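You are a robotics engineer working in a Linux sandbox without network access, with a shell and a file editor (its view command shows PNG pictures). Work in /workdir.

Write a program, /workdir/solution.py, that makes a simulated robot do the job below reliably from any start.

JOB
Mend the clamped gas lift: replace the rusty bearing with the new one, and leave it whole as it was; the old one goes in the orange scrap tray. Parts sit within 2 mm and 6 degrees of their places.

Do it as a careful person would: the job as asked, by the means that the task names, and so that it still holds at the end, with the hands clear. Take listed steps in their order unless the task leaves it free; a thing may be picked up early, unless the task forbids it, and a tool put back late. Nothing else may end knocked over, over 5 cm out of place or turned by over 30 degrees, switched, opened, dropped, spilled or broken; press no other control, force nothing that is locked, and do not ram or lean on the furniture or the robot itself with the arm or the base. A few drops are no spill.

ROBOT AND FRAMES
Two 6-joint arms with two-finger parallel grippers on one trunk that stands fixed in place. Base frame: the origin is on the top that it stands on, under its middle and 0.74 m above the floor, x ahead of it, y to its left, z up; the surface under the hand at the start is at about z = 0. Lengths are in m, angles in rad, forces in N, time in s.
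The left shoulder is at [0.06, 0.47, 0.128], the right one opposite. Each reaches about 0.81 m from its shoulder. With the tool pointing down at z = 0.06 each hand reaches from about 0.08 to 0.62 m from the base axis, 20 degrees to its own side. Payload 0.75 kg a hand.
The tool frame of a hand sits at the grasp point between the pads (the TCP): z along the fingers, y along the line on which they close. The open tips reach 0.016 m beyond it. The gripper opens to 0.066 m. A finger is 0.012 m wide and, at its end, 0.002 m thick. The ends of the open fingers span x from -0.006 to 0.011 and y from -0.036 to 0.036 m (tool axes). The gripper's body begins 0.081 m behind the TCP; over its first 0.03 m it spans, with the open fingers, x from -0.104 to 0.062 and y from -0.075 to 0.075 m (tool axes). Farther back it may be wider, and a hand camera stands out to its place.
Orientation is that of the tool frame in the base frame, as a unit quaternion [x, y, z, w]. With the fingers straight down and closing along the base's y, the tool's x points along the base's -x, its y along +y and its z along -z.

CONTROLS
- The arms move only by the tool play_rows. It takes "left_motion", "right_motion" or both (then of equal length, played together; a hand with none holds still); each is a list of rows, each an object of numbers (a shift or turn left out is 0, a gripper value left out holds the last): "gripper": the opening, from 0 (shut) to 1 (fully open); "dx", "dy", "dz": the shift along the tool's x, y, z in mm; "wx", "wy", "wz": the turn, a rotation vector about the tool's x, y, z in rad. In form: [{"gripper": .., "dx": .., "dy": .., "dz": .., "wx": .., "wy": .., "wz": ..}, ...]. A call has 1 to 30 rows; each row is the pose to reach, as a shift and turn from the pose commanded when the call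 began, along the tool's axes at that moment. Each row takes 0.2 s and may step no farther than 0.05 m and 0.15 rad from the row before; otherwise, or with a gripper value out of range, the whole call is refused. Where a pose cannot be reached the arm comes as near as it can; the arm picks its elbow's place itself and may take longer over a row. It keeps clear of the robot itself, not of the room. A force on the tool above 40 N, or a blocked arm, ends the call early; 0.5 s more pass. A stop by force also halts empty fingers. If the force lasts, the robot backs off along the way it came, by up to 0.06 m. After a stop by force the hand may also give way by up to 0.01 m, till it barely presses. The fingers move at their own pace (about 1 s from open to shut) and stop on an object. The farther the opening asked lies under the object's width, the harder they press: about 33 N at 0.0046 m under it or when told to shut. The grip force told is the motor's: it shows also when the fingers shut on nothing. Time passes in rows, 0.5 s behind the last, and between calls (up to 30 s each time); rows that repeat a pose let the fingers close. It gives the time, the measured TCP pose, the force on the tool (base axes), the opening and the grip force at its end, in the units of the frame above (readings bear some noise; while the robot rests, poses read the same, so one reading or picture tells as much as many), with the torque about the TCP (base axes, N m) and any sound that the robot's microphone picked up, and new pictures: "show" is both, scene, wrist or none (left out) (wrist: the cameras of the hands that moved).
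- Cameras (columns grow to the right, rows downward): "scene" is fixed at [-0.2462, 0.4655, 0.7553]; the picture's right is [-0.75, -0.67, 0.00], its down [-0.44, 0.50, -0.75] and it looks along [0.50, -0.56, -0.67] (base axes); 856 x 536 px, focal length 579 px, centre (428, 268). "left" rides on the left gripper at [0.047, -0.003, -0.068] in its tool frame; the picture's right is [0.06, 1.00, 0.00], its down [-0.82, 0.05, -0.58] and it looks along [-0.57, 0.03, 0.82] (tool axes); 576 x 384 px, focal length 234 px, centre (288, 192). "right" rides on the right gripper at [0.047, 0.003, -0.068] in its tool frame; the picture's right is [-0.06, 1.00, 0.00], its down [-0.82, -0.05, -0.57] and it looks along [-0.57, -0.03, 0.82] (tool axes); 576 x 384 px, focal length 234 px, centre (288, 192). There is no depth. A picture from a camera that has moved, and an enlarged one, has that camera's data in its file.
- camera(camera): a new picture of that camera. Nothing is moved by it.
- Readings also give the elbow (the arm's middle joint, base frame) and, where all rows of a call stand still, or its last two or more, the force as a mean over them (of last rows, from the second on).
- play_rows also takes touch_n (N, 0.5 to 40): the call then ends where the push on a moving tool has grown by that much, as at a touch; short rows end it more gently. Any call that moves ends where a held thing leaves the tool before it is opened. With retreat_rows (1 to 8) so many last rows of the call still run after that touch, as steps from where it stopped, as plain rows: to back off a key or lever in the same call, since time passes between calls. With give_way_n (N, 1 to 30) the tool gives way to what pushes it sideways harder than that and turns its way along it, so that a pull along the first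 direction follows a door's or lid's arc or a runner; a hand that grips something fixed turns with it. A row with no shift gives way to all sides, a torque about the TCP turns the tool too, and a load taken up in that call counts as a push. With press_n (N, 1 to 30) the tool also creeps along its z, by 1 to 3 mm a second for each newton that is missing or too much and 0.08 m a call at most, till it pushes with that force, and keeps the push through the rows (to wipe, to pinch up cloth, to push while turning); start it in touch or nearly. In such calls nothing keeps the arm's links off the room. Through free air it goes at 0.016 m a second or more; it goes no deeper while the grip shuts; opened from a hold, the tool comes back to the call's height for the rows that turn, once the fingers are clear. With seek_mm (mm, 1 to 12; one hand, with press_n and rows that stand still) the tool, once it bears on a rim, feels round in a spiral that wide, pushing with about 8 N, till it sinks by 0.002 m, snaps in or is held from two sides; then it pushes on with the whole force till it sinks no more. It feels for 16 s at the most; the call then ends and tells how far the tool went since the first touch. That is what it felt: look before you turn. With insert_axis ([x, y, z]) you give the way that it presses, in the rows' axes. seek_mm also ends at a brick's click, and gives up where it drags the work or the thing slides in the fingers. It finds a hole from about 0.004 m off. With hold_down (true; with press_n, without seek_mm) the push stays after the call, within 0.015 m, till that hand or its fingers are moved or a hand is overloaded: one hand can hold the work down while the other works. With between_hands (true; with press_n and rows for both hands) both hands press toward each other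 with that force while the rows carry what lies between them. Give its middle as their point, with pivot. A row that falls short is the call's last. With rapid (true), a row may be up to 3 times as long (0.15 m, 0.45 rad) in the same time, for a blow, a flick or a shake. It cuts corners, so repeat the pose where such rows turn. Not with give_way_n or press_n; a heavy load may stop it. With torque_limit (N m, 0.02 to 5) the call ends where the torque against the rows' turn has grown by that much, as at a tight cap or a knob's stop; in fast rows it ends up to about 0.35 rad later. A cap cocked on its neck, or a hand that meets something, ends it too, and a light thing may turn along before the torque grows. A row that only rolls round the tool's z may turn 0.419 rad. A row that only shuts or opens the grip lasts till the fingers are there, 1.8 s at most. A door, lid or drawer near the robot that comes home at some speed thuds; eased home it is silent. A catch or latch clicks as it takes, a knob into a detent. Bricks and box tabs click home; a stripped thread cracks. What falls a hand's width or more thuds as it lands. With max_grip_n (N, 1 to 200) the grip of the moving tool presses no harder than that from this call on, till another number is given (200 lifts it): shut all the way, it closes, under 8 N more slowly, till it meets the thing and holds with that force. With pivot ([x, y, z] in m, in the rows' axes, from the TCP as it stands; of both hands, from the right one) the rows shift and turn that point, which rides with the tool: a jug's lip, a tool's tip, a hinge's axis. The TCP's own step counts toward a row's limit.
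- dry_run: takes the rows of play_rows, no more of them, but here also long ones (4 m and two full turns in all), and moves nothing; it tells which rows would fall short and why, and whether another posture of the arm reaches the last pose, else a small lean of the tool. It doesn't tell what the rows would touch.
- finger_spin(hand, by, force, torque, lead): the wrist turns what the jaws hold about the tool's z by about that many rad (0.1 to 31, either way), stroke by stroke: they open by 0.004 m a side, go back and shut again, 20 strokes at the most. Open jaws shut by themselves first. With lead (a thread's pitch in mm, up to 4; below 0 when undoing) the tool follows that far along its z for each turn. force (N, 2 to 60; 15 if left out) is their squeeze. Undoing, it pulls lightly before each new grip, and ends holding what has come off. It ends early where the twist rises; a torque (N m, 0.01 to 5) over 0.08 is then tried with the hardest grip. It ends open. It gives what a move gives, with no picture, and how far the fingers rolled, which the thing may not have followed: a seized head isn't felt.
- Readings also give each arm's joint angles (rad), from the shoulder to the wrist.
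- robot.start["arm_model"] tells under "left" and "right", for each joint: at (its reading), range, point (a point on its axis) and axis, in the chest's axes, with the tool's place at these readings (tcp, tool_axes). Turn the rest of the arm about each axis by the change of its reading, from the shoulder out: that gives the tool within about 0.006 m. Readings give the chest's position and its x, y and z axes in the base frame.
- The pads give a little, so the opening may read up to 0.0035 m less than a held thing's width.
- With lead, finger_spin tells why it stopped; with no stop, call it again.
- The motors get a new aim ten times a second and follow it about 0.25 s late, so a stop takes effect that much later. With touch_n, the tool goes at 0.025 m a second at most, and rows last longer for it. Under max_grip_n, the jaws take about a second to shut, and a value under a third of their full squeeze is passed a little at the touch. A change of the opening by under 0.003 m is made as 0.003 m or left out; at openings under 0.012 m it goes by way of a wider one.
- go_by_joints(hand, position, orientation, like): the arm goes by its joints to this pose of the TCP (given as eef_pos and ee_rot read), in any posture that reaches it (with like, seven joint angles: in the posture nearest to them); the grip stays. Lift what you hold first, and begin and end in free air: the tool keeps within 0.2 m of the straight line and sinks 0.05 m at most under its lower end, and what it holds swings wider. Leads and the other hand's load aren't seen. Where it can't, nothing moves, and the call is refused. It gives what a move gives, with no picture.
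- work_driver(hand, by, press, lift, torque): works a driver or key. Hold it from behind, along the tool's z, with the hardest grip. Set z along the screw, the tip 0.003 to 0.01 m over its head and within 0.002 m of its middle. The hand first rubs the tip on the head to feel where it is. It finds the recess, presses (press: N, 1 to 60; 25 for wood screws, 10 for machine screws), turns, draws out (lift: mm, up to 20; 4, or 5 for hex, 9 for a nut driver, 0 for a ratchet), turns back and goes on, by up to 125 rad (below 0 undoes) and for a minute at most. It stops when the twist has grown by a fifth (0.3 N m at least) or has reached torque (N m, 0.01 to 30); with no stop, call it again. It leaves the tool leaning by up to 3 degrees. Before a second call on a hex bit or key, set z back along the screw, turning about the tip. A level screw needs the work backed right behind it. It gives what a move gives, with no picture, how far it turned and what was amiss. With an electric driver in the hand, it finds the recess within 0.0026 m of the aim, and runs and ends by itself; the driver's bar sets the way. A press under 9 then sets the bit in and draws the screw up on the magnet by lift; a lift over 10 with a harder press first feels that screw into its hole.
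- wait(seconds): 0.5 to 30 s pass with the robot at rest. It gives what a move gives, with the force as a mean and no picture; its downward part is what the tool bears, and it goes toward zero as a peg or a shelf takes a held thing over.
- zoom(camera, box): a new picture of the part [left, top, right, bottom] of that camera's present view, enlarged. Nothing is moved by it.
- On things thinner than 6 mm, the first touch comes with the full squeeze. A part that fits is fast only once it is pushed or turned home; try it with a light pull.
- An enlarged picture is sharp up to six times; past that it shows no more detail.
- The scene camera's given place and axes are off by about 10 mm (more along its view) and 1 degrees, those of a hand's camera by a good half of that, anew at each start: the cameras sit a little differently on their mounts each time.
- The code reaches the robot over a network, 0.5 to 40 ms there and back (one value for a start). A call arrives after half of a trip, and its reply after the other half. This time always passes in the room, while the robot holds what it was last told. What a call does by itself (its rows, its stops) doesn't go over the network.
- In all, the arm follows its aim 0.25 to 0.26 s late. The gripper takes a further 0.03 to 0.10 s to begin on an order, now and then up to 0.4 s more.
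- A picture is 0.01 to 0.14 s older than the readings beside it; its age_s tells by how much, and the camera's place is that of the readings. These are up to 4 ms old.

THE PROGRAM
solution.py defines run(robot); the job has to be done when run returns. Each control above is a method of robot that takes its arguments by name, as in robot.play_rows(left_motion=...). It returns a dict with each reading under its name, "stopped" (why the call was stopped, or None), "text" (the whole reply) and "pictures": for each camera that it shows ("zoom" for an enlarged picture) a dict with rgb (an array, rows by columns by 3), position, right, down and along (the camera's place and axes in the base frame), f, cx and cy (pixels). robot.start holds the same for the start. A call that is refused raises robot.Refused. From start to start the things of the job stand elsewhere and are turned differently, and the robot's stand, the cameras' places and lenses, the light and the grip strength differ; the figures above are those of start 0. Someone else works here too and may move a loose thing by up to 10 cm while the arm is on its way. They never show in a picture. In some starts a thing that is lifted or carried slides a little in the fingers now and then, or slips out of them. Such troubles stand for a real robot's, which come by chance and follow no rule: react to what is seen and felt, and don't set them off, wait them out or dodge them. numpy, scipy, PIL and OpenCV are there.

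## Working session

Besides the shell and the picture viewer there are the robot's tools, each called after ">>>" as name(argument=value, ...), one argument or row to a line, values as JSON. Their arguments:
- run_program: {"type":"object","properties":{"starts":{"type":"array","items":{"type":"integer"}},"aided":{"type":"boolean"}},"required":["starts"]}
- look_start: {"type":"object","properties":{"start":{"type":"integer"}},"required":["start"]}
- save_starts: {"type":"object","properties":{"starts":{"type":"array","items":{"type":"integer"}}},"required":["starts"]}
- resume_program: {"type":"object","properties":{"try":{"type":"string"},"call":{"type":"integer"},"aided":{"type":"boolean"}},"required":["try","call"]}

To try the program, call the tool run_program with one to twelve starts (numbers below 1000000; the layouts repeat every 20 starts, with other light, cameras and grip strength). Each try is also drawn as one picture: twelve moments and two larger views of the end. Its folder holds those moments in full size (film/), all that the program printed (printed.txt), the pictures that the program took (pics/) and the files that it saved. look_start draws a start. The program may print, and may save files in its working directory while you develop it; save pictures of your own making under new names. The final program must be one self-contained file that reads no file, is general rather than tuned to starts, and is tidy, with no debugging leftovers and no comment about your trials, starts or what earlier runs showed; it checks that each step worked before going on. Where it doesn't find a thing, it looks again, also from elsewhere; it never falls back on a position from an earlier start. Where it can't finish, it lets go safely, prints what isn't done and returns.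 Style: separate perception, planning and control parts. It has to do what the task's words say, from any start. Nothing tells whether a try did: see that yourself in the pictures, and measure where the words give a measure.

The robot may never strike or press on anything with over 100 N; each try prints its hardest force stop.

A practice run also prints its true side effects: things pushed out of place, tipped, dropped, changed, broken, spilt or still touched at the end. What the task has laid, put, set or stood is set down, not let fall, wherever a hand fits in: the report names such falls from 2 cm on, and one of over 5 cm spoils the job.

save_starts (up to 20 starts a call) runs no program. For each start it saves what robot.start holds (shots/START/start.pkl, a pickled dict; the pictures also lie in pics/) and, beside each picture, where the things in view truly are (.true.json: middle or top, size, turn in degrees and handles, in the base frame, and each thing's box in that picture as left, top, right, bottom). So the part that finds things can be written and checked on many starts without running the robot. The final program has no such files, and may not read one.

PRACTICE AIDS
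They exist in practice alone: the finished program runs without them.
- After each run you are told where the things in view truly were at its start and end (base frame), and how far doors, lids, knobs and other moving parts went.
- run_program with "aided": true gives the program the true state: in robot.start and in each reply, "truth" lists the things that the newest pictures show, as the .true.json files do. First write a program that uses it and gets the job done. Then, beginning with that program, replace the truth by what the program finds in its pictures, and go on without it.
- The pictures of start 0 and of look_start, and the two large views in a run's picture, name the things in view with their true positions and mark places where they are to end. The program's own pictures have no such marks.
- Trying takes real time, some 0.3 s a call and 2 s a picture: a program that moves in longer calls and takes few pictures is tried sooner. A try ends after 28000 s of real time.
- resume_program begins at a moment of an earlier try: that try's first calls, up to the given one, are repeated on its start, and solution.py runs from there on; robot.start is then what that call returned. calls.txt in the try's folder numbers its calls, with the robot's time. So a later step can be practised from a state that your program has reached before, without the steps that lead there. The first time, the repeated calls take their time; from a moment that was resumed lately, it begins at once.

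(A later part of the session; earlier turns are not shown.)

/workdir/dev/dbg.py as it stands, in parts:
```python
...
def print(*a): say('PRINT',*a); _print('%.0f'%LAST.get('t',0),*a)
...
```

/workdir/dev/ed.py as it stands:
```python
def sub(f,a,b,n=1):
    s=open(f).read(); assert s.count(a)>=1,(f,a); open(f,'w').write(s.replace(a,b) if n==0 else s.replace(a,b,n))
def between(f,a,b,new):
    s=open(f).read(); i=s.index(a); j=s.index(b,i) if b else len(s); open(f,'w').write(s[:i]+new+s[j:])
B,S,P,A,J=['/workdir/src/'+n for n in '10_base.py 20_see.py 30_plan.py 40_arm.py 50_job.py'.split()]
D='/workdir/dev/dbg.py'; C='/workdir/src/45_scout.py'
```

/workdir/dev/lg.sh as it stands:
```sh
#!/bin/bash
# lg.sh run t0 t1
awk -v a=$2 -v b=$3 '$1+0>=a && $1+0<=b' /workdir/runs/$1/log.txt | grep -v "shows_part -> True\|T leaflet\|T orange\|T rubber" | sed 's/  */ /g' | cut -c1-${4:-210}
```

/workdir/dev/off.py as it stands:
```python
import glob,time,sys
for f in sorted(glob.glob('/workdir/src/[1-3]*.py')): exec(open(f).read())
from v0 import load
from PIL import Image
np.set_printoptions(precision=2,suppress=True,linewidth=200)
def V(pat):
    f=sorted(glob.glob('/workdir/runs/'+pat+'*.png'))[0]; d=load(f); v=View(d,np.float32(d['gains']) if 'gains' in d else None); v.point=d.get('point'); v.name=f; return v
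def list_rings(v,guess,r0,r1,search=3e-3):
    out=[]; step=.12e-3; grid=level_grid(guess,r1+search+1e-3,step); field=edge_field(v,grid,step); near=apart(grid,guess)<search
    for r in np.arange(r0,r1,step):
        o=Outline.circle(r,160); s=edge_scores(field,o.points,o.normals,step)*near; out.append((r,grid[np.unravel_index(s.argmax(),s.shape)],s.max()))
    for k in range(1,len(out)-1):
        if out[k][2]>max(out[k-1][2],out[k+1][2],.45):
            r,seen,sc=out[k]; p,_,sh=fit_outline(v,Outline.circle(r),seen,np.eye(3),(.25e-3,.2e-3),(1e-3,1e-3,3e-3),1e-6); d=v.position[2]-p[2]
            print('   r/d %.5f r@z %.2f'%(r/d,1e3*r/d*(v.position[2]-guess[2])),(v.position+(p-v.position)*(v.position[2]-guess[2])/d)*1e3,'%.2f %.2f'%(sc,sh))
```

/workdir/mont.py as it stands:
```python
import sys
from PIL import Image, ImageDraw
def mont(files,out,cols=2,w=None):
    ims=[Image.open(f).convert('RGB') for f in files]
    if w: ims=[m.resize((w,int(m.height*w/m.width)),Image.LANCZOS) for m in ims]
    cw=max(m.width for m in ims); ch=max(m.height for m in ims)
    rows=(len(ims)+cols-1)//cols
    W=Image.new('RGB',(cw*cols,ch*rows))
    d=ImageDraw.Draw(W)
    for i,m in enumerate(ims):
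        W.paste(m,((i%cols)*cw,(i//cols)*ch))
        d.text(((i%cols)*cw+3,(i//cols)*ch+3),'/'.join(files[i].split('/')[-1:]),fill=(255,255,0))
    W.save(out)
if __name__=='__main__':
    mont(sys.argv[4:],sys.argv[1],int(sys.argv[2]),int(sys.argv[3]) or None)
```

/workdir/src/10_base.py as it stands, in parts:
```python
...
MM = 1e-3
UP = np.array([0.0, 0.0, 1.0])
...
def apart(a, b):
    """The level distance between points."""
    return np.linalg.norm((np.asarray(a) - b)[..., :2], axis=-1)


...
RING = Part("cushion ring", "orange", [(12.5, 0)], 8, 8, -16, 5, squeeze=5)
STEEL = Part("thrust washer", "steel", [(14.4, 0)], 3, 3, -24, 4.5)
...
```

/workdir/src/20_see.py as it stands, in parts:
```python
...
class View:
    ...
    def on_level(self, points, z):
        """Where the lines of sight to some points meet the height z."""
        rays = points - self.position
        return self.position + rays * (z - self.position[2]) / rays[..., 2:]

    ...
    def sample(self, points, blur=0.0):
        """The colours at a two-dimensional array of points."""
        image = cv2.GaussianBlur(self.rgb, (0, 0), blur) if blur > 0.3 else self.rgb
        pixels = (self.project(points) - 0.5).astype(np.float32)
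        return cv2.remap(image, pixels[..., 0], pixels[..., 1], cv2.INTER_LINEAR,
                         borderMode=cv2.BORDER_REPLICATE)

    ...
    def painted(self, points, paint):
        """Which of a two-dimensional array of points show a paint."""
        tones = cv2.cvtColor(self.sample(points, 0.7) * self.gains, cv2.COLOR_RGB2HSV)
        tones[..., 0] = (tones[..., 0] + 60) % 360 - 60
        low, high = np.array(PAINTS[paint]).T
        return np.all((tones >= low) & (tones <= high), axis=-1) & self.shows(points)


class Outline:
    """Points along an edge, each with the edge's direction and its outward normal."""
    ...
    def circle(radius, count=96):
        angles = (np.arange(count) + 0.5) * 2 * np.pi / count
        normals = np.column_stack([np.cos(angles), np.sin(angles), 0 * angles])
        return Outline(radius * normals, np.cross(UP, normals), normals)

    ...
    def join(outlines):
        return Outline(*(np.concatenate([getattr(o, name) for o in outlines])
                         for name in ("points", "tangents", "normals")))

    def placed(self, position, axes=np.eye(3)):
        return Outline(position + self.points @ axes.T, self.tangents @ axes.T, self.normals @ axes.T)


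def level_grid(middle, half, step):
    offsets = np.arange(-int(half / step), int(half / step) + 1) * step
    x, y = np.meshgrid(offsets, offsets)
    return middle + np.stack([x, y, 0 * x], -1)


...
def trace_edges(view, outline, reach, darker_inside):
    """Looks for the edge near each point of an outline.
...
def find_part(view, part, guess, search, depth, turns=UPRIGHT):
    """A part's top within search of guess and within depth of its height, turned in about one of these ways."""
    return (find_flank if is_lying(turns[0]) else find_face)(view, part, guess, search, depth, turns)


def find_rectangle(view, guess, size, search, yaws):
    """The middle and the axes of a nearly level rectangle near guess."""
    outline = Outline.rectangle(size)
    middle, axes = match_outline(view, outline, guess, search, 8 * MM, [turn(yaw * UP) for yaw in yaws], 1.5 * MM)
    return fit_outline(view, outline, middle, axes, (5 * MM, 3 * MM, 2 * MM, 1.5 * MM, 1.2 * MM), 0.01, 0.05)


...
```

>>> run_program(
  starts=[0,1,6,10,11,15],
  aided=true,
)

```text
start 0: the program ran to its end; ended at 1030 s after 628 calls; force stops 0; side effects: none; picture: runs/025_start0/film.png
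truly, at the start (base frame, m): new bearing middle [0.23, -0.131, 0.01], turned -106.0 degrees; outer tube middle [0.25, 0.05, 0.133], turned -90.0 degrees; brass washer middle [0.25, 0.05, 0.196], turned -90.0 degrees; retaining cap middle [0.25, 0.05, 0.207], turned -90.0 degrees; orange scrap tray top [0.119, 0.151, 0.004], turned -100.0 degrees; leaflet middle [0.475, -0.024, 0.133], turned -74.0 degrees; orange scrap tray middle [0.119, 0.151, 0.014], turned -100.0 degrees
truly, at the end (base frame, m): outer tube middle [0.25, 0.05, 0.133], turned -92.0 degrees; brass washer middle [0.25, 0.05, 0.196], turned -91.0 degrees; retaining cap middle [0.25, 0.05, 0.207], turned -90.0 degrees; rusty bearing middle [0.112, 0.146, 0.008], turned -103.0 degrees; orange scrap tray top [0.118, 0.147, 0.004], turned -100.0 degrees
1030 The lift is mended, and the rusty bearing lies in the tray.
1030 END cpu 101

start 1: the program ran to its end; ended at 1014 s after 617 calls; force stops 0; side effects: none; picture: runs/025_start1/film.png
truly, at the start (base frame, m): new bearing middle [0.284, -0.262, 0.01], turned -87.0 degrees; outer tube middle [0.3, -0.1, 0.133], turned -90.0 degrees; brass washer middle [0.3, -0.1, 0.196], turned -90.0 degrees; retaining cap middle [0.3, -0.1, 0.207], turned -90.0 degrees; orange scrap tray top [0.225, 0.099, 0.004], turned -59.0 degrees; leaflet middle [0.552, -0.043, 0.133], turned -72.0 degrees
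truly, at the end (base frame, m): outer tube middle [0.3, -0.1, 0.133], turned -103.0 degrees; brass washer middle [0.3, -0.1, 0.196], turned -80.0 degrees; retaining cap middle [0.3, -0.1, 0.207], turned -101.0 degrees; rusty bearing middle [0.226, 0.095, 0.008], turned -85.0 degrees; orange scrap tray top [0.226, 0.099, 0.004], turned -59.0 degrees
792 Trying to put on the outer tube: it doesn't sit squarely in the fingers
1014 The lift is mended, and the rusty bearing lies in the tray.
1014 END cpu 109

start 6: the program ran to its end; ended at 911 s after 577 calls; force stops 0; side effects: none; picture: runs/025_start6/film.png
truly, at the start (base frame, m): new bearing middle [0.283, -0.155, 0.01], turned -91.0 degrees; outer tube middle [0.3, 0.0, 0.133], turned -90.0 degrees; brass washer middle [0.3, 0.0, 0.196], turned -90.0 degrees; retaining cap middle [0.3, 0.0, 0.207], turned -90.0 degrees; orange scrap tray top [0.285, 0.257, 0.004], turned -117.0 degrees; orange scrap tray middle [0.285, 0.257, 0.014], turned -117.0 degrees; leaflet middle [0.55, 0.12, 0.133], turned -102.0 degrees
truly, at the end (base frame, m): outer tube middle [0.3, 0.0, 0.133], turned -97.0 degrees; brass washer middle [0.3, 0.0, 0.196], turned -76.0 degrees; retaining cap middle [0.3, 0.0, 0.207], turned -97.0 degrees; rusty bearing middle [0.286, 0.253, 0.008], turned -80.0 degrees; orange scrap tray top [0.285, 0.256, 0.004], turned -117.0 degrees; orange scrap tray middle [0.285, 0.256, 0.014], turned -117.0 degrees; leaflet middle [0.55, 0.12, 0.133], turned -102.0 degrees
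227 Trying to take off the cushion ring: it has slipped out of the fingers
414 Trying to put on the new bearing: it isn't where it should be
911 The lift is mended, and the rusty bearing lies in the tray.
911 END cpu 61

start 10: the program ran to its end; ended at 1118 s after 713 calls; force stops 0; side effects: none; picture: runs/025_start10/film.png
truly, at the start (base frame, m): new bearing middle [0.273, -0.175, 0.01], turned -72.0 degrees; outer tube middle [0.3, 0.0, 0.133], turned -90.0 degrees; brass washer middle [0.3, 0.0, 0.196], turned -90.0 degrees; retaining cap middle [0.3, 0.0, 0.207], turned -90.0 degrees; orange scrap tray top [0.271, 0.154, 0.004], turned -123.0 degrees; orange scrap tray middle [0.271, 0.154, 0.014], turned -123.0 degrees
truly, at the end (base frame, m): outer tube middle [0.3, 0.0, 0.133], turned -97.0 degrees; brass washer middle [0.3, 0.0, 0.196], turned -74.0 degrees; retaining cap middle [0.3, 0.0, 0.207], turned -97.0 degrees; rusty bearing middle [0.274, 0.15, 0.008], turned -80.0 degrees; orange scrap tray top [0.272, 0.152, 0.004], turned -123.0 degrees; orange scrap tray middle [0.272, 0.152, 0.014], turned -123.0 degrees
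263 Trying to take off the thrust washer: it isn't where it should be
308 Trying to take off the thrust washer: it has slipped out of the fingers
333 Trying to take off the thrust washer: it isn't where it should be
492 Trying to take off the thrust washer: it has slipped out of the fingers
1118 The lift is mended, and the rusty bearing lies in the tray.
1118 END cpu 140

start 11: the program ran to its end; ended at 862 s after 552 calls; force stops 0; side effects: none; picture: runs/025_start11/film.png
truly, at the start (base frame, m): new bearing middle [0.284, -0.3, 0.01], turned -84.0 degrees; outer tube middle [0.3, -0.1, 0.133], turned -90.0 degrees; brass washer middle [0.3, -0.1, 0.196], turned -90.0 degrees; retaining cap middle [0.3, -0.1, 0.207], turned -90.0 degrees; orange scrap tray top [0.158, 0.138, 0.004], turned -105.0 degrees; leaflet middle [0.546, -0.022, 0.133], turned -90.0 degrees
truly, at the end (base frame, m): outer tube middle [0.301, -0.1, 0.133], turned -80.0 degrees; brass washer middle [0.3, -0.1, 0.196], turned -82.0 degrees; retaining cap middle [0.3, -0.1, 0.207], turned -92.0 degrees; rusty bearing middle [0.155, 0.133, 0.008], turned -96.0 degrees; orange scrap tray top [0.156, 0.136, 0.004], turned -104.0 degrees
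580 Trying to put on the cushion ring: it doesn't sit squarely in the fingers
862 The lift is mended, and the rusty bearing lies in the tray.
862 END cpu 64

start 15: the program ran to its end; ended at 841 s after 540 calls; force stops 0; side effects: none; picture: runs/025_start15/film.png
truly, at the start (base frame, m): new bearing middle [0.255, -0.26, 0.022], turned -90.0 degrees; outer tube middle [0.3, -0.1, 0.133], turned -90.0 degrees; brass washer middle [0.3, -0.1, 0.196], turned -90.0 degrees; retaining cap middle [0.3, -0.1, 0.207], turned -90.0 degrees; orange scrap tray top [0.213, 0.058, 0.004], turned -79.0 degrees; leaflet middle [0.523, -0.142, 0.133], turned -108.0 degrees
truly, at the end (base frame, m): outer tube middle [0.301, -0.1, 0.133], turned -85.0 degrees; brass washer middle [0.3, -0.1, 0.196], turned -84.0 degrees; retaining cap middle [0.3, -0.1, 0.207], turned -88.0 degrees; rusty bearing middle [0.218, 0.056, 0.008], turned -86.0 degrees; orange scrap tray top [0.214, 0.057, 0.004], turned -79.0 degrees; leaflet middle [0.523, -0.142, 0.133], turned -108.0 degrees
841 The lift is mended, and the rusty bearing lies in the tray.
841 END cpu 62
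```

```bash
cd /workdir && sed -i 's/grep -v "shows_part -> True\\|/grep -v "/' dev/lg.sh && dev/lg.sh 025_start10 225 345 190 | grep -v "^[0-9. #]* pic" | head -90
```

```text
 226.6 #155 T thrust washer [0.3, 0.0, 0.182] tilt 1
 226.6 #155 grip 24.4 5.5 at [304.7 -12.8 181.4]
 229.6 #156 T thrust washer [0.3, 0.0, 0.215] tilt 1
 229.6 #156 T cushion ring [0.301, 0.0, 0.221] tilt 1
 229.6 #157 T thrust washer [0.3, 0.0, 0.171] tilt 2
 229.6 #157 T rusty bearing [0.3, 0.0, 0.176] tilt 2
 229.6 #157 find_part cushion ring [305.1 -13.5 220.5] 0.009 0.005 -> <[306.1 -11.7 219.6] tilt 0.0 sh 0.96>
 229.6 #157 check_grip right -> [ 3.9 0.1 -2.2]
 229.6 #157 LAY_ASIDE right
 235.2 #159 !! play_rows {'heard': 'thud'}
 235.2 #159 T thrust washer [0.209, -0.147, 0.002] tilt 180
 235.2 #159 T cushion ring [0.393, -0.473, 0.257] tilt 1
 235.2 #159 SET_DOWN right [ 390. -470. -3.1] az20 az20
 238.2 #160 T cushion ring [0.392, -0.476, 0.019] tilt 1
 239.3 #161 T cushion ring [0.389, -0.475, 0.017] tilt 1
 239.3 #161 settle 2 [[-0.4 1.1 -236.7] [-2.4 0.1 -2.1 F-1] [0.6 -1.0 0.4 F-4]] bias [-1.3 -0.3 0.6]
 240.8 #162 T cushion ring [0.389, -0.476, 0.014] tilt 1
 242.4 #163 T cushion ring [0.388, -0.476, 0.009] tilt 1
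 243.9 #164 T cushion ring [0.388, -0.476, 0.006] tilt 1
 245.4 #165 T cushion ring [0.389, -0.477, 0.004] tilt 0
 248.9 #167 T cushion ring [0.39, -0.477, 0.004] tilt 0
 248.9 #167 sink False [[-0.1 -0.0 -0.9 F1] [1.2 0.6 0.3 F-3] [0.6 -0.0 -0.5 F-0] [-0.9 0.3 -1.8 F2] [-1.2 0.3 -1.9 F1] [-2.3 -0.1 -5.7 F5]] off [ 2.3 0.1 27.2] at [ 392.3 -469.9 -0.8] F [-1
 252.8 #171 find_part cushion ring [ 392.3 -469.9 4.2] 0.010 0.010 -> <[ 392. -471.8 6.3] tilt 0.0 sh 0.95>
 252.8 #171 REMOVE thrust washer
 252.8 #171 FETCH right thrust washer
 252.8 #171 TAKE_OFF right thrust washer
 260.3 #173 HOVER right thrust washer [305.7 -12. 178.9] az82 0.006
 262.9 #175 settle 2 [[2.9 -0.0 -55.7] [-0.2 -2.4 -3.2 F2] [-1.0 0.0 0.8 F1]] bias [-1.9 -1. -0.9]
 262.9 #176 find_part thrust washer [305.7 -12. 178.9] 0.008 0.006 -> None
 262.9 #176 PRINT Trying to take off the thrust washer: it isn't where it should be
 262.9 #176 RECOVER thrust washer
 265.1 #178 LOOK_ON_ROD right thrust washer
 267.9 #181 find_part thrust washer [305.7 -12. 192.4] 0.008 0.015 -> None
 267.9 #181 REMOVE thrust washer
 267.9 #181 FETCH right thrust washer
 267.9 #181 SEARCH right thrust washer
 267.9 #181 LOOK_OVER right thrust washer [307.4 -12.4 -0.1]
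 269.5 #182 LOCATE right thrust washer [307.4 -12.4 -0.1] 0.250
 269.5 #183 spot_part -> 
 269.5 #184 find_part thrust washer [ 211. -156.9 -0.1] 0.005 0.025 -> <[ 215.9 -151. 16.1] tilt 4.3 sh 0.91>
 269.5 #184 locate -> <[ 215.9 -151. 16.1] tilt 4.3 sh 0.91>
 269.5 #184 look_over -> <[ 215.9 -151. 16.1] tilt 4.3 sh 0.91>
 269.5 #184 LOOK_OVER right thrust washer [ 215.9 -151. 16.1]
 274.3 #185 LOCATE right thrust washer [ 215.9 -151. 16.1] 0.250
 274.3 #186 spot_part -> 
 274.3 #187 find_part thrust washer [ 214.5 -160.6 -0.1] 0.005 0.025 -> <[ 213.8 -160.3 -8.8] tilt 3.9 sh 1.00>
 274.3 #187 locate -> <[ 213.8 -160.3 -8.8] tilt 3.9 sh 1.00>
 274.3 #187 look_over -> <[ 213.8 -160.3 -8.8] tilt 3.9 sh 1.00>
 274.3 #187 search -> <[ 213.8 -160.3 -8.8] tilt 3.9 sh 1.00>
 274.3 #187 PICK_UP right thrust washer <[ 213.8 -160.3 -8.8] tilt 3.9 sh 1.00>
 274.3 #188 best_stance right [ 213.8 -160.3 -13.3] 0.038 [ 0. 0. 1000.] -> az84
 280.3 #191 find_part thrust washer [ 213.8 -160.3 -8.8] 0.030 0.020 -> <[ 211.5 -154.8 -2.6] tilt 0.0 sh 0.92>
 280.3 #191 HOVER right thrust washer [ 211.5 -154.8 -2.6] az84 0.008
 281.8 #192 settle 1 [[-3.0 4.2 -38.8] [-1.3 -0.0 0.6 F-0]] bias [-0.4 -0. 0.2]
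 281.8 #193 find_part thrust washer [ 211.5 -154.8 -2.6] 0.008 0.008 -> <[ 211. -153.1 -0.3] tilt 0.0 sh 0.91>
 281.8 #193 hover -> <[ 211. -153.1 -0.3] tilt 0.0 sh 0.91>
 291.7 #199 sink False [[-0.6 -0.9 -0.0 F-1] [-0.3 0.7 -0.3 F-1] [-1.0 1.3 1.1 F-3] [-0.7 -0.7 -1.9 F2] [-1.4 -1.4 -4.1 F7] [-1.6 -1.8 -7.7 F21]] off [ 1.6 1.8 15.4] at [ 212.4 -152.3 -1.4] 
 293.9 #201 settle 2 [[-1.6 -1.8 2.5] [-0.8 -1.1 1.9 F-3] [-0.1 0.3 -0.6 F-2]] bias [-2.2 -0.6 0.8]
 297.1 #203 T thrust washer [0.21, -0.143, 0.002] tilt 180
 297.1 #203 grip 25.7 33.3 at [ 210.2 -154.6 -1. ]
 299.0 #204 T thrust washer [0.208, -0.141, 0.026] tilt 179
 299.0 #204 LAY_ASIDE right
 305.6 #206 T thrust washer [0.495, -0.501, 0.256] tilt 178
 305.6 #206 SET_DOWN right [ 490. -500. -3.1] az16 az16
 307.3 #207 !! play_rows {'stopped': 'stopped in row 3 (right hand): the held thing left the tool; the commanded pose is now the measured one', 'heard': 'thud'}
 307.3 #207 T thrust washer [0.28, -0.298, 0.007] tilt 21
 308.0 #208 settle 0 [[2.4 0.3 -238.1]] bias [-2.2 -0.6 0.8]
 308.0 #208 PRINT Trying to take off the thrust washer: it has slipped out of the fingers
 308.0 #208 RECOVER thrust washer
 310.4 #210 LOOK_ON_ROD right thrust washer
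 318.3 #213 T thrust washer [0.3, 0.0, 0.171] tilt 2
 318.3 #213 find_part thrust washer [305.7 -12. 192.4] 0.008 0.015 -> None
 318.3 #213 REMOVE thrust washer
 318.3 #213 FETCH right thrust washer
 318.3 #213 SEARCH right thrust washer
 318.3 #213 LOOK_OVER right thrust washer [ 485.3 -501.3 -0.1]
 324.9 #214 LOCATE right thrust washer [ 485.3 -501.3 -0.1] 0.250
 324.9 #215 spot_part -> 
 324.9 #216 find_part thrust washer [ 443.9 -480.6 -0.1] 0.005 0.025 -> <[ 444.4 -476.3 2.1] tilt 40.3 sh 0.69>
 324.9 #217 find_part thrust washer [ 446.4 -482.2 25.7] 0.006 0.015 -> None
 324.9 #217 locate -> <[ 444.4 -476.3 2.1] tilt 40.3 sh 0.69>
 324.9 #217 look_over -> <[ 444.4 -476.3 2.1] tilt 40.3 sh 0.69>
 324.9 #217 search -> <[ 444.4 -476.3 2.1] tilt 40.3 sh 0.69>
 324.9 #217 PICK_UP right thrust washer <[ 444.4 -476.3 2.1] tilt 40.3 sh 0.69>
 324.9 #218 best_stance right [ 444.4 -476.3 -2.4] 0.038 [419.1 492.5 762.8] -> az49
 332.6 #221 find_part thrust washer [ 444.4 -476.3 2.1] 0.030 0.020 -> None
 332.6 #221 PRINT Trying to take off the thrust washer: it isn't where it should be
 332.6 #221 RECOVER thrust washer
 332.6 #221 REMOVE thrust washer
 332.6 #221 FETCH right thrust washer
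```

```bash
cd /workdir && python3 mont.py m.png 3 576 $(for s in 10 0 1; do ls runs/025_start$s/*take_off_cushion*.png | head -1; done) $(for s in 10 0 1; do ls runs/025_start$s/*take_off_cushion*.png | head -1; done | head -0) $(ls runs/025_start10/*hover_cushion*.png | head -1) $(ls runs/025_start0/*hover_thrust*.png | head -1) $(ls runs/025_start10/*hover_thrust*.png | sed -n 2p); dev/lg.sh 025_start6 205 240 200 | grep -v "^[0-9. #]* pic" | head -40
```

```text
 205.4 #138 T outer tube [0.18, -0.042, 0.061] tilt 0
 209.2 #141 find_part outer tube [180.2 -46.7 119.8] 0.010 0.010 -> <[181. -46.5 120.3] tilt 0.0 sh 1.00>
 209.2 #141 REMOVE cushion ring
 209.2 #141 FETCH right cushion ring
 209.2 #141 TAKE_OFF right cushion ring
 212.1 #142 HOVER right cushion ring [300.7 -4.1 189.8] az83 0.006
 213.4 #143 settle 1 [[-1.7 0.8 -45.2] [-1.4 -1.3 1.5 F-1]] bias [-0.9 0.5 1. ]
 213.4 #144 find_part cushion ring [300.7 -4.1 189.8] 0.008 0.006 -> <[300.5 -4.6 189.8] tilt 0.0 sh 1.00>
 213.4 #144 hover -> <[300.5 -4.6 189.8] tilt 0.0 sh 1.00>
 221.8 #149 sink True [[0.7 -0.2 0.6 F-4] [-0.1 -1.1 -0.9 F3] [0.8 0.0 -0.9 F-2] [0.9 -0.3 -0.4 F-3] [-0.3 0.0 -1.9 F1]] off [ 0.3 -0. 1.9] at [300.7 -5.7 188.7] F [0.4, -0.3, 0.6]
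 222.9 #150 settle 1 [[-0.3 0.0 -3.9] [0.0 0.6 -0.8 F-3]] bias [-0.1 0.1 0.7]
 225.1 #151 T thrust washer [0.3, 0.0, 0.181] tilt 3
 225.1 #151 T cushion ring [0.3, 0.0, 0.187] tilt 4
 225.1 #151 grip 24.3 6.5 at [300.3 -6. 186.1]
 226.7 #152 !! play_rows {'stopped': 'stopped in row 3 (right hand): the held thing left the tool; the commanded pose is now the measured one'}
 226.7 #152 T cushion ring [0.3, 0.0, 0.188] tilt 5
 227.4 #153 PRINT Trying to take off the cushion ring: it has slipped out of the fingers
 227.4 #153 RECOVER cushion ring
 229.9 #155 LOOK_ON_ROD right cushion ring
 232.6 #158 find_part cushion ring [300.7 -4.1 201.8] 0.008 0.014 -> <[300.6 -4.4 190.4] tilt 0.0 sh 1.00>
 232.6 #158 REMOVE cushion ring
 232.6 #158 FETCH right cushion ring
 232.6 #158 TAKE_OFF right cushion ring
 234.2 #159 HOVER right cushion ring [300.7 -4.1 189.8] az83 0.006
 235.6 #160 settle 1 [[0.5 0.1 -44.4] [1.1 0.6 2.0 F1]] bias [0.4 0.2 0.9]
 235.6 #161 find_part cushion ring [300.7 -4.1 189.8] 0.008 0.006 -> <[300.7 -4.3 190.2] tilt 0.0 sh 0.93>
 235.6 #161 hover -> <[300.7 -4.3 190.2] tilt 0.0 sh 0.93>
```

View /workdir/m.png

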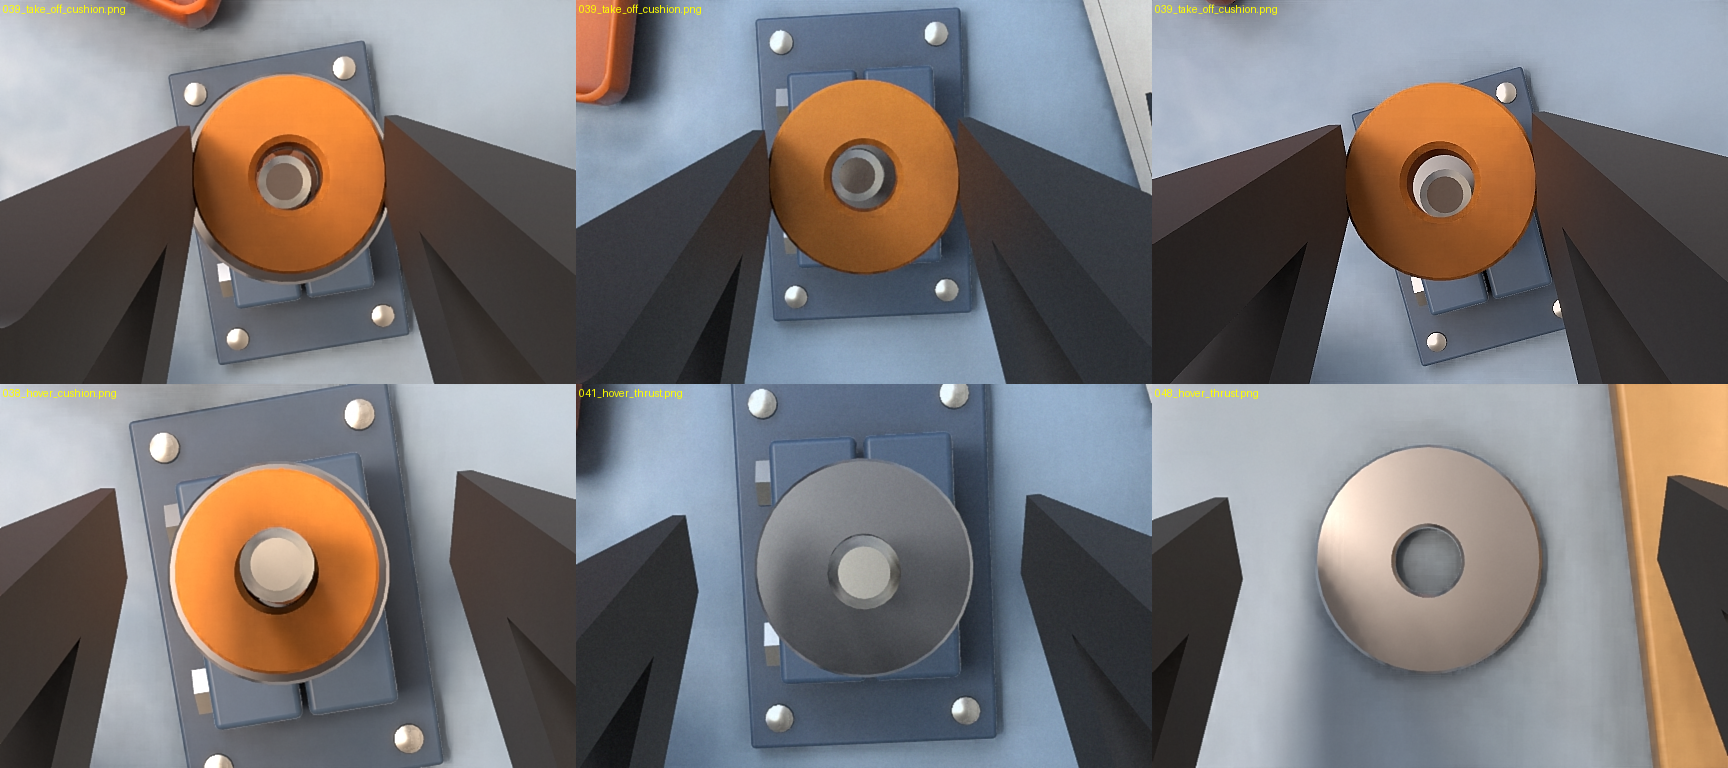

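```bash
cd /workdir && python3 - <<'E'
import sys; sys.path.insert(0,'/workdir/dev')
from ed import *
sub(S,'def find_rectangle(','''def shows_washer_under(view, top):
    """Whether the thrust washer hangs under the cushion ring: its rim then shows round part of the ring's."""
    shares = []
    for middle in level_grid(top - RING.height * UP, 1.3 * MM, 0.2 * MM).reshape(-1, 3):
        rim = Outline.circle(STEEL.radius).placed(middle)
        clear = apart(view.on_level(rim.points, top[2]), top) > RING.radius + 0.4 * MM
        found, _, gaps = trace_edges(view, rim, 0.25 * MM, False)
        shares.append(np.mean(found & clear & (np.abs(gaps) < 0.13 * MM)))
    return max(shares)


def find_rectangle(''')
E
cd dev; cat > t4.py <<'E'
from off import *
out=[]
for f in sorted(glob.glob('/workdir/runs/02[1-5]*/*take_off_cushion*.png')):
    v=V(f[14:-4])
    if v.focal<1000: continue
    s=find_part(v,RING,np.array(v.point)+RING.hold*UP,9*MM,5*MM)
    if s: out.append('%s %.2f'%(f[14:-21],shows_washer_under(v,s.place)))
print('; '.join(out))
E
time python3 t4.py; cd ..; grep -c . /dev/null; for r in runs/02[1-2]*; do grep -H "T thrust washer \[.*0\.2[01][0-9]\]" $r/log.txt | head -1 | cut -c6-60; done | awk '$2<260' | head -20
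python3 mont.py m.png 3 576 $(ls runs/025_start10/*locate_thrust*.png | sed -n 6p) $(ls runs/025_start1/*thread*.png runs/025_start1/*take_off*png | awk -F/ '{print $3" "$0}' | sort | cut -d' ' -f2 | awk 0) ; dev/lg.sh 025_start1 770 795 200 | tail -22; dev/lg.sh 025_start11 560 582 200 | tail -12;  dev/lg.sh 025_start6 400 416 200 | tail -12
```

```text
0
022_start14/log.txt: 179.9 #135         T thrust washer
022_start5/log.txt: 211.7 #152         T thrust washer 
 770.8 #463 settle 1 [[3.0 1.2 -46.2] [-0.8 0.4 -1.0 F0]] bias [-0.4 -0.7 0.2]
 770.8 #464 pic 92 at [ 175.6 -156.2 139.4]
 770.8 #464 find_part outer tube [ 175.3 -156. 123.7] 0.008 0.008 -> <[ 177.4 -155.8 123.8] tilt 0.0 sh 1.00>
 770.8 #464 hover -> <[ 177.4 -155.8 123.8] tilt 0.0 sh 1.00>
 782.3 #470 sink True [[-0.1 0.6 0.6 F2] [1.1 0.6 0.2 F-0] [0.5 0.7 1.0 F-2] [-0.4 -0.2 0.0 F1] [-0.1 -0.2 0.3 F-0] [-0.3 0.3 0.2 F0]] off [ 0.3 -0.3 -0.2] at [ 177.7 -157.1 77.5] F [0.5, 1.0, 0.3]
 784.6 #472 settle 2 [[-0.3 0.3 -1.8] [0.3 1.3 1.1 F-1] [0.3 0.3 0.5 F-2]] bias [-0.1 0.1 0.4]
 786.3 #473 T outer tube [0.175, -0.154, 0.061] tilt 0
 786.3 #473 grip 48.8 33.2 at [ 177.4 -157.1 75.4]
 788.5 #474 T outer tube [0.176, -0.158, 0.07] tilt 1
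 788.5 #474 pick_up -> True
 788.5 #474 THREAD right
 791.8 #475 T outer tube [0.301, -0.104, 0.273] tilt 1
 791.8 #476 pic 93 at [ 296.7 -103.9 302.1]
 791.8 #476 find_part outer tube [ 297.1 -103.8 350.4] 0.009 0.005 -> None
 791.8 #476 PRINT Trying to put on the outer tube: it doesn't sit squarely in the fingers
 791.8 #476 RECOVER outer tube
 791.8 #476 LAY_ASIDE right
 791.8 #477 T outer tube [0.301, -0.103, 0.273] tilt 1
 794.4 #478 T outer tube [0.185, -0.16, 0.273] tilt 1
 794.4 #478 SET_DOWN right [ 180. -160. 2.5] az89 az89
 572.8 #361 THREAD right
 578.8 #362 T cushion ring [0.3, -0.099, 0.254] tilt 1
 578.8 #363 pic 77 at [ 299.8 -106.3 249.9]
 578.8 #363 find_part cushion ring [ 300.1 -105.4 255.3] 0.009 0.005 -> <[ 300.3 -103.7 254.4] tilt 0.0 sh 0.62>
 578.8 #363 check_grip right -> [ 4.6 -0.2 -2.5]
 580.4 #364 T cushion ring [0.299, -0.101, 0.219] tilt 0
 580.4 #364 settle 1 [[-0.3 -1.1 -33.1] [0.6 -0.0 1.6 F0]] bias [-0. 0.6 1. ]
 580.4 #365 pic 78 at [ 298.6 -108.3 214.8]
 580.4 #365 find_part cushion ring [ 299. -107.4 220.2] 0.009 0.005 -> None
 580.4 #365 PRINT Trying to put on the cushion ring: it doesn't sit squarely in the fingers
 580.4 #365 RECOVER cushion ring
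 580.4 #365 LAY_ASIDE right
 412.9 #260 HOVER right new bearing [ 281.5 -159.1 11.5] az20 0.008
 414.4 #261 T new bearing [0.267, -0.181, 0.01] tilt 0
 414.4 #261 settle 1 [[2.1 0.8 -44.2] [1.6 -0.2 0.2 F0]] bias [ 0.2 0.1 -0.3]
 414.4 #262 pic 58 at [ 280.4 -159.5 26.4]
 414.4 #262 find_part new bearing [ 281.5 -159.1 11.5] 0.008 0.008 -> None
 414.4 #262 PRINT Trying to put on the new bearing: it isn't where it should be
 414.4 #262 RECOVER new bearing
 414.4 #262 MOUNT new bearing
 414.4 #262 seated new bearing -> False
 414.4 #262 FETCH right new bearing
 414.4 #262 SEARCH right new bearing
 414.4 #262 LOOK_OVER right new bearing [ 280. -158.7 11.9]
real	0m0.743s
user	0m0.792s
sys	0m0.077s
```

```bash
cd /workdir && ls runs/025_start10 | head; ls runs/025_start10/*.png | sed -n 38,42p; ls runs/02[1-4]*/ -d; ls runs/022_start14 | grep -i cushion; ls runs/023*/ | head -20
```

```text
001_.json
001_.png
002_.json
002_.png
003_measure_lift.json
003_measure_lift.png
004_measure_lift.json
004_measure_lift.png
005_measure_lift.json
005_measure_lift.png
runs/025_start10/038_hover_cushion.png
runs/025_start10/039_take_off_cushion.png
runs/025_start10/040_set_down.png
runs/025_start10/041_hover_thrust.png
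runs/025_start10/042_look_on_rod_thrust.png
runs/021_start1/
runs/021_start10/
runs/021_start11/
runs/021_start14/
runs/021_start15/
runs/021_start2/
runs/021_start4/
runs/021_start5/
runs/021_start6/
runs/021_start7/
runs/021_start8/
runs/021_start9/
runs/022_start0/
runs/022_start1/
runs/022_start11/
runs/022_start14/
runs/022_start15/
runs/022_start19/
runs/022_start2/
runs/022_start3/
runs/022_start5/
runs/022_start7/
runs/022_start8/
runs/022_start9/
runs/023_start14/
runs/024_start14/
039_hover_cushion.json
039_hover_cushion.png
040_take_off_cushion.json
040_take_off_cushion.png
041_drop_cushion_0.json
041_drop_cushion_0.png
042_drop_cushion_0.json
042_drop_cushion_0.png
calls.txt
film
film.png
pics
printed.txt
solution.py
```

```bash
cd /workdir/dev && sed -i '/v.focal<1000/d' t4.py && time python3 t4.py; cd ..; python3 mont.py m.png 3 576 $(ls runs/025_start10/*locate_thrust*.png | sed -n 6p) runs/025_start1/093*.png runs/025_start11/077*.png runs/025_start11/078*.png runs/025_start6/058*.png runs/025_start1/092*.png
```

```text
021_start1/026 0.22; 021_start10/026 0.10; 021_start11/029 0.16; 021_start14/030 0.15; 021_start15/026 0.21; 021_start2/028 0.20; 021_start4/026 0.19; 021_start5/026 0.21; 021_start6/026 0.16; 021_start7/025 0.25; 021_start8/026 0.33; 021_start9/025 0.29; 022_start1/039 0.29; 022_start11/040 0.15; 022_start14/040 0.48; 022_start15/040 0.16; 022_start19/039 0.18; 022_start2/039 0.22; 022_start3/039 0.38; 022_start5/039 0.20; 022_start7/038 0.23; 022_start8/039 0.28; 022_start9/039 0.27; 025_start0/039 0.25; 025_start1/039 0.34; 025_start10/039 0.41; 025_start11/040 0.12; 025_start15/040 0.29; 025_start6/042 0.17
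real	0m7.604s
user	0m7.487s
sys	0m0.276s
```

View /workdir/m.png

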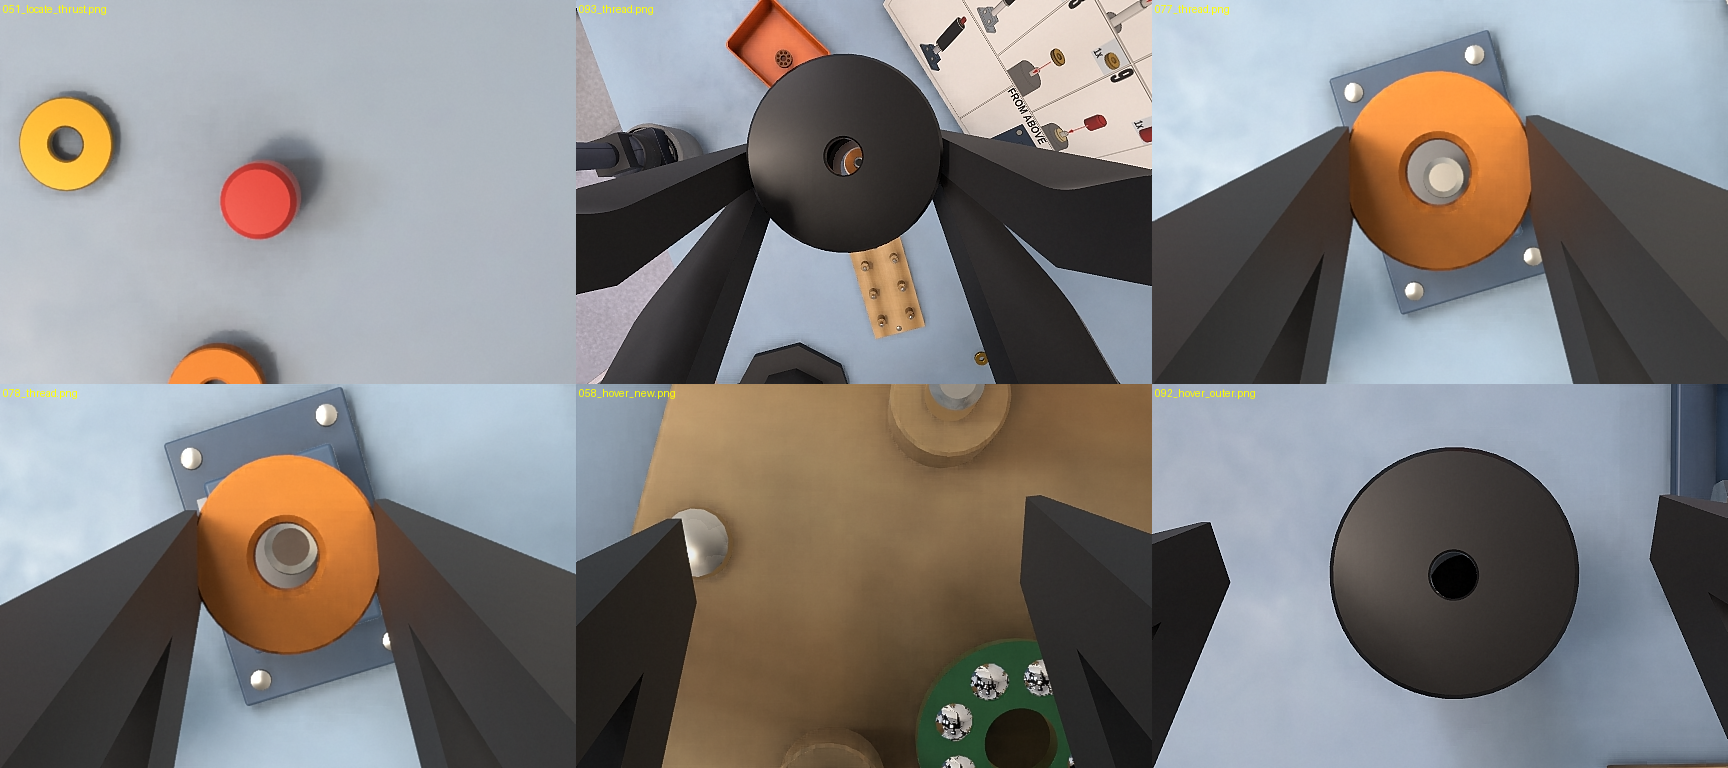

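```bash
cd /workdir && python3 - <<'E'
import sys; sys.path.insert(0,'/workdir/dev')
from ed import *
between(S,'def shows_washer_under','def find_rectangle(','''def shows_washer_under(view, top):
    """Whether the thrust washer hangs under the cushion ring: its rim then shows round part of the ring's."""
    middles = level_grid(top - RING.height * UP, 1.3 * MM, 0.15 * MM).reshape(-1, 1, 3)
    inside, outside = (middles + Outline.circle(STEEL.radius + shift).points for shift in (-0.2 * MM, 0.25 * MM))
    clear = apart(view.on_level(inside, top[2]), top) > RING.radius + 0.25 * MM
    edge = np.linalg.norm(view.sample(inside) - view.sample(outside), axis=-1) > 25
    return np.mean(clear & edge & view.painted(inside, STEEL.paint), axis=1).max()


''')
E
cd dev; python3 t4.py; cd ..; grep -h "grip " runs/025*/log.txt | awk '$5<10' | sed 's/  */ /g' | cut -c1-60; dev/lg.sh 025_start11 560 574 200 | head -12
```

```text
021_start1/026 0.22; 021_start10/026 0.08; 021_start11/029 0.14; 021_start14/030 0.11; 021_start15/026 0.25; 021_start2/028 0.19; 021_start4/026 0.14; 021_start5/026 0.11; 021_start6/026 0.12; 021_start7/025 0.15; 021_start8/026 0.21; 021_start9/025 0.10; 022_start1/039 0.21; 022_start11/040 0.14; 022_start14/040 0.65; 022_start15/040 0.14; 022_start19/039 0.16; 022_start2/039 0.21; 022_start3/039 0.32; 022_start5/039 0.09; 022_start7/038 0.15; 022_start8/039 0.18; 022_start9/039 0.10; 025_start0/039 0.16; 025_start1/039 0.24; 025_start10/039 0.62; 025_start11/040 0.12; 025_start15/040 0.29; 025_start6/042 0.16
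 75.8 #62 check_grip right -> [ 7.8 0. -8.9]
 129.3 #94 check_grip right -> [ 1.3 0. -5. ]
 178.9 #120 check_grip right -> [ 24.4 0.1 -40.5]
 215.9 #144 grip 24.3 6.6 at [254.3 38.7 180.1]
 218.8 #146 check_grip right -> [ 3.5 0.1 -2.5]
 266.2 #173 check_grip right -> [ 2.6 0.2 -2.1]
 315.5 #201 check_grip left -> [ 3.3 0. -2.6]
 392.3 #244 check_grip right -> [ 6.3 -0. -1.4]
 395.4 #247 check_grip right -> [ 6.3 -0. -1.4]
 709.3 #424 check_grip right -> [ 2.2 0.2 -1.4]
 714.5 #429 check_grip right -> [ 2.2 0.2 -1.4]
 758.3 #458 grip 23.5 6.0 at [ 432.3 -420.3 1.9]
 767.9 #462 check_grip right -> [ 2.3 0. -2.4]
 771.0 #465 check_grip right -> [ 2.2 -0. -2.1]
 827.2 #504 check_grip right -> [ 24.7 0.1 -40.6]
 849.2 #516 check_grip right -> [ 23.4 0.2 -41.1]
 921.4 #562 check_grip right -> [ 3.8 0.1 -3.1]
 923.1 #564 check_grip right -> [ 3.8 -0. -3.2]
 986.5 #606 check_grip right -> [ 6.7 0.1 -9.2]
 990.5 #610 check_grip right -> [ 6.7 0.1 -9.1]
 73.3 #62 check_grip right -> [ 6.9 0.1 -8.4]
 128.0 #95 check_grip right -> [ 2.8 0.4 -4.5]
 176.9 #121 check_grip right -> [ 25. 0.4 -41.9]
 216.2 #147 grip 23.8 6.6 at [ 298.3 -104. 188.5]
 218.9 #149 check_grip right -> [ 3. -0.1 -2.3]
 264.9 #176 check_grip right -> [ 3.5 0.1 -3.5]
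 316.9 #207 check_grip left -> [ 3.8 0.2 -1.2]
 402.7 #251 check_grip right -> [ 3.7 0.1 -3.6]
 404.4 #253 check_grip right -> [ 3.7 0.1 -3.6]
 540.7 #329 check_grip right -> [ 3.1 0.2 -1.6]
 544.8 #333 check_grip right -> [ 2.6 -0.1 -0.8]
 612.5 #367 grip 23.2 5.9 at [ 456. -519.7 6.3]
 677.3 #399 grip 24.0 2.9 at [ 453.1 -518.8 5.1]
 726.8 #432 grip 21.8 6.4 at [ 451.1 -518.7 5.3]
 736.1 #436 check_grip right -> [ 5.5 -0. -0.7]
 738.7 #439 check_grip right -> [ 5.4 -0.2 -0.3]
 834.7 #505 check_grip right -> [ 25.1 0.1 -41.6]
 854.1 #516 check_grip right -> [ 24.7 0.2 -41.8]
 921.0 #560 check_grip right -> [ 3.5 0.2 -4.9]
 924.0 #563 check_grip right -> [ 3.1 0.3 -4. ]
 970.6 #594 check_grip right -> [ 6.1 0.1 -9.1]
 973.3 #597 check_grip right -> [ 6.1 0.1 -9.1]
 78.0 #65 check_grip right -> [ 6.6 0.2 -9. ]
 130.0 #95 check_grip right -> [ 3.4 0.2 -3.8]
 179.2 #122 check_grip right -> [ 25.7 0.4 -41.3]
 226.6 #155 grip 24.4 5.5 at [304.7 -12.8 181.4]
 229.6 #157 check_grip right -> [ 3.9 0.1 -2.2]
 658.3 #411 check_grip left -> [ 1.3 0.1 -2.4]
 736.6 #459 check_grip right -> [ 3.8 0.1 -3.4]
 738.2 #461 check_grip right -> [ 3.8 0.1 -3.5]
 814.1 #510 check_grip right -> [ 2.7 0.2 -1.7]
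 818.0 #514 check_grip right -> [ 2.7 0.3 -1.9]
 866.4 #549 grip 23.4 6.4 at [ 390.9 -472. 1.5]
 875.9 #553 check_grip right -> [ 4.6 -0.1 -2.1]
 879.8 #557 check_grip right -> [ 4.5 -0. -1.7]
 926.0 #590 check_grip right -> [ 26.4 0.2 -41.4]
 948.1 #603 check_grip right -> [ 26.1 0.1 -41.7]
1015.1 #647 check_grip right -> [ 4.7 0.1 -2.7]
1017.9 #650 check_grip right -> [ 4.3 0.2 -2.1]
1076.5 #691 check_grip right -> [ 7.8 0.2 -9.7]
1079.2 #694 check_grip right -> [ 7.8 0.3 -9.8]
 74.1 #65 check_grip right -> [ 7.5 -0.1 -8.9]
 124.4 #97 check_grip right -> [ 3.3 0.2 -4. ]
 168.3 #121 check_grip right -> [ 25.2 -0.3 -41.6]
 203.0 #144 grip 23.8 4.0 at [ 299.2 -105.2 183.4]
 205.9 #146 check_grip right -> [ 3.7 -0.3 -2.9]
 251.7 #173 check_grip right -> [ 2.9 -0.2 -1.9]
 297.8 #199 check_grip left -> [ 4. -0. -2.]
 383.4 #246 check_grip right -> [ 3.3 -0.1 -2.7]
 385.0 #248 check_grip right -> [ 3.3 -0.1 -2.7]
 521.6 #325 check_grip right -> [ 2.2 -0.1 -0.5]
 523.2 #327 check_grip right -> [ 2.8 0.2 -1.4]
 570.9 #360 grip 22.1 4.4 at [ 394. -470.5 0.7]
 578.8 #363 check_grip right -> [ 4.6 -0.2 -2.5]
 622.6 #394 grip 22.4 3.0 at [ 393.1 -470.5 0. ]
 630.7 #397 check_grip right -> [ 4.6 -0.2 -3. ]
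 633.5 #400 check_grip right -> [ 4.9 -0.1 -3.8]
 684.8 #439 check_grip right -> [ 26.3 0.1 -40.2]
 704.1 #450 check_grip right -> [ 24.9 -0.4 -40.4]
 769.4 #494 check_grip right -> [ 4.1 -0. -3.9]
 772.1 #497 check_grip right -> [ 3.5 0.2 -3. ]
 819.3 #529 check_grip right -> [ 7.2 -0.1 -8.7]
 822.0 #532 check_grip right -> [ 7.2 -0.1 -8.8]
 76.0 #66 check_grip right -> [ 6.6 -0.1 -9.7]
 126.0 #96 check_grip right -> [ 2.4 0.3 -4.4]
 172.5 #121 check_grip right -> [ 23.8 -0.4 -41.2]
 215.2 #149 grip 22.9 5.3 at [ 303. -114.1 178.3]
 218.2 #151 check_grip right -> [ 4.7 -0. -2.8]
 263.8 #179 check_grip right -> [ 2.1 0.1 -2.8]
 313.6 #207 check_grip left -> [ 4.1 0.2 -2.7]
 389.9 #251 check_grip right -> [ 7.4 -0.1 -2.8]
 391.6 #253 check_grip right -> [ 7.5 -0. -2.9]
 532.5 #333 check_grip right -> [ 3.5 -0.3 -0.6]
 535.3 #336 check_grip right -> [ 3.5 0.1 -1.2]
 587.8 #374 grip 22.3 4.8 at [ 388.7 -473.6 -3.4]
 595.7 #377 check_grip right -> [ 8. -0.1 -2.9]
 600.9 #382 check_grip right -> [ 7.5 -0.4 -0.8]
 660.9 #428 check_grip right -> [ 26.5 -0.2 -40.8]
 682.1 #440 check_grip right -> [ 26.3 -0.3 -40.9]
 744.3 #479 check_grip right -> [ 3.8 0.1 -4.3]
 746.0 #481 check_grip right -> [ 3.4 0.3 -3.5]
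 803.2 #521 check_grip right -> [ 9.5 -0. -9.8]
 804.9 #523 check_grip right -> [ 9.6 -0. -10. ]
 79.8 #68 check_grip right -> [ 5.5 -0.2 -9.3]
 130.2 #98 check_grip right -> [ 2.5 0. -3.7]
 185.4 #127 check_grip right -> [ 24.8 -0.2 -41.6]
 225.1 #151 grip 24.3 6.5 at [300.3 -6. 186.1]
 247.5 #169 grip 24.6 6.1 at [300.6 -5.4 185.3]
 250.3 #171 check_grip right -> [ 2.5 -0.2 -3.4]
 305.4 #204 check_grip right -> [ 2.7 -0.2 -2.7]
 351.4 #229 check_grip left -> [ 2.4 0.4 -2.9]
 451.0 #285 check_grip right -> [ 2.7 -0.2 -3.2]
 452.7 #287 check_grip right -> [ 2.7 -0.2 -3.3]
 519.2 #329 check_grip right -> [ 4.2 -0.3 1.2]
 523.2 #333 check_grip right -> [ 4.2 -0.3 1.2]
 585.9 #365 grip 23.4 5.1 at [ 401. -500.9 1. ]
 631.3 #396 grip 24.0 2.9 at [ 403.4 -501.1 2.2]
 640.8 #400 check_grip right -> [ 4.5 -0.1 -0.2]
 642.5 #402 check_grip right -> [ 4.4 -0.2 -0.2]
 692.8 #439 check_grip right -> [ 24.8 -0.1 -41.4]
 714.4 #451 check_grip right -> [ 24.2 -0.3 -41.6]
 732.1 #464 check_grip right -> [ 25.4 -0.2 -40.9]
 803.1 #511 check_grip right -> [ 2.8 0.2 -4. ]
 804.8 #513 check_grip right -> [ 2.8 0.2 -4.1]
 864.8 #552 check_grip right -> [ 6.2 -0.2 -9.6]
 866.5 #554 check_grip right -> [ 6.2 -0.2 -9.6]
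 564.3 #355 sink True [[0.3 1.1 0.6 F1] [-0.7 1.2 -0.2 F0] [0.9 0.1 0.6 F-2] [1.2 0.5 1.2 F-0] [0.1 0.1 0.1 F1]] off [-0.1 -0.1 -0.1] at [ 393.1 -470.4 2.3] F [-0.8, 0.1, 1.3]
 568.8 #359 settle 4 [[0.1 0.1 -1.9] [0.4 0.7 0.5 F-2] [-2.4 -0.2 -1.6 F-0] [-1.4 0.1 -1.1 F0] [-0.3 0.2 -0.1 F-0]] bias [-0.2 0.6 0.4]
 570.9 #360 T cushion ring [0.4, -0.474, 0.004] tilt 0
 570.9 #360 grip 22.1 4.4 at [ 394. -470.5 0.7]
 572.8 #361 T cushion ring [0.401, -0.473, 0.028] tilt 0
 572.8 #361 pick_up -> True
 572.8 #361 THREAD right
```

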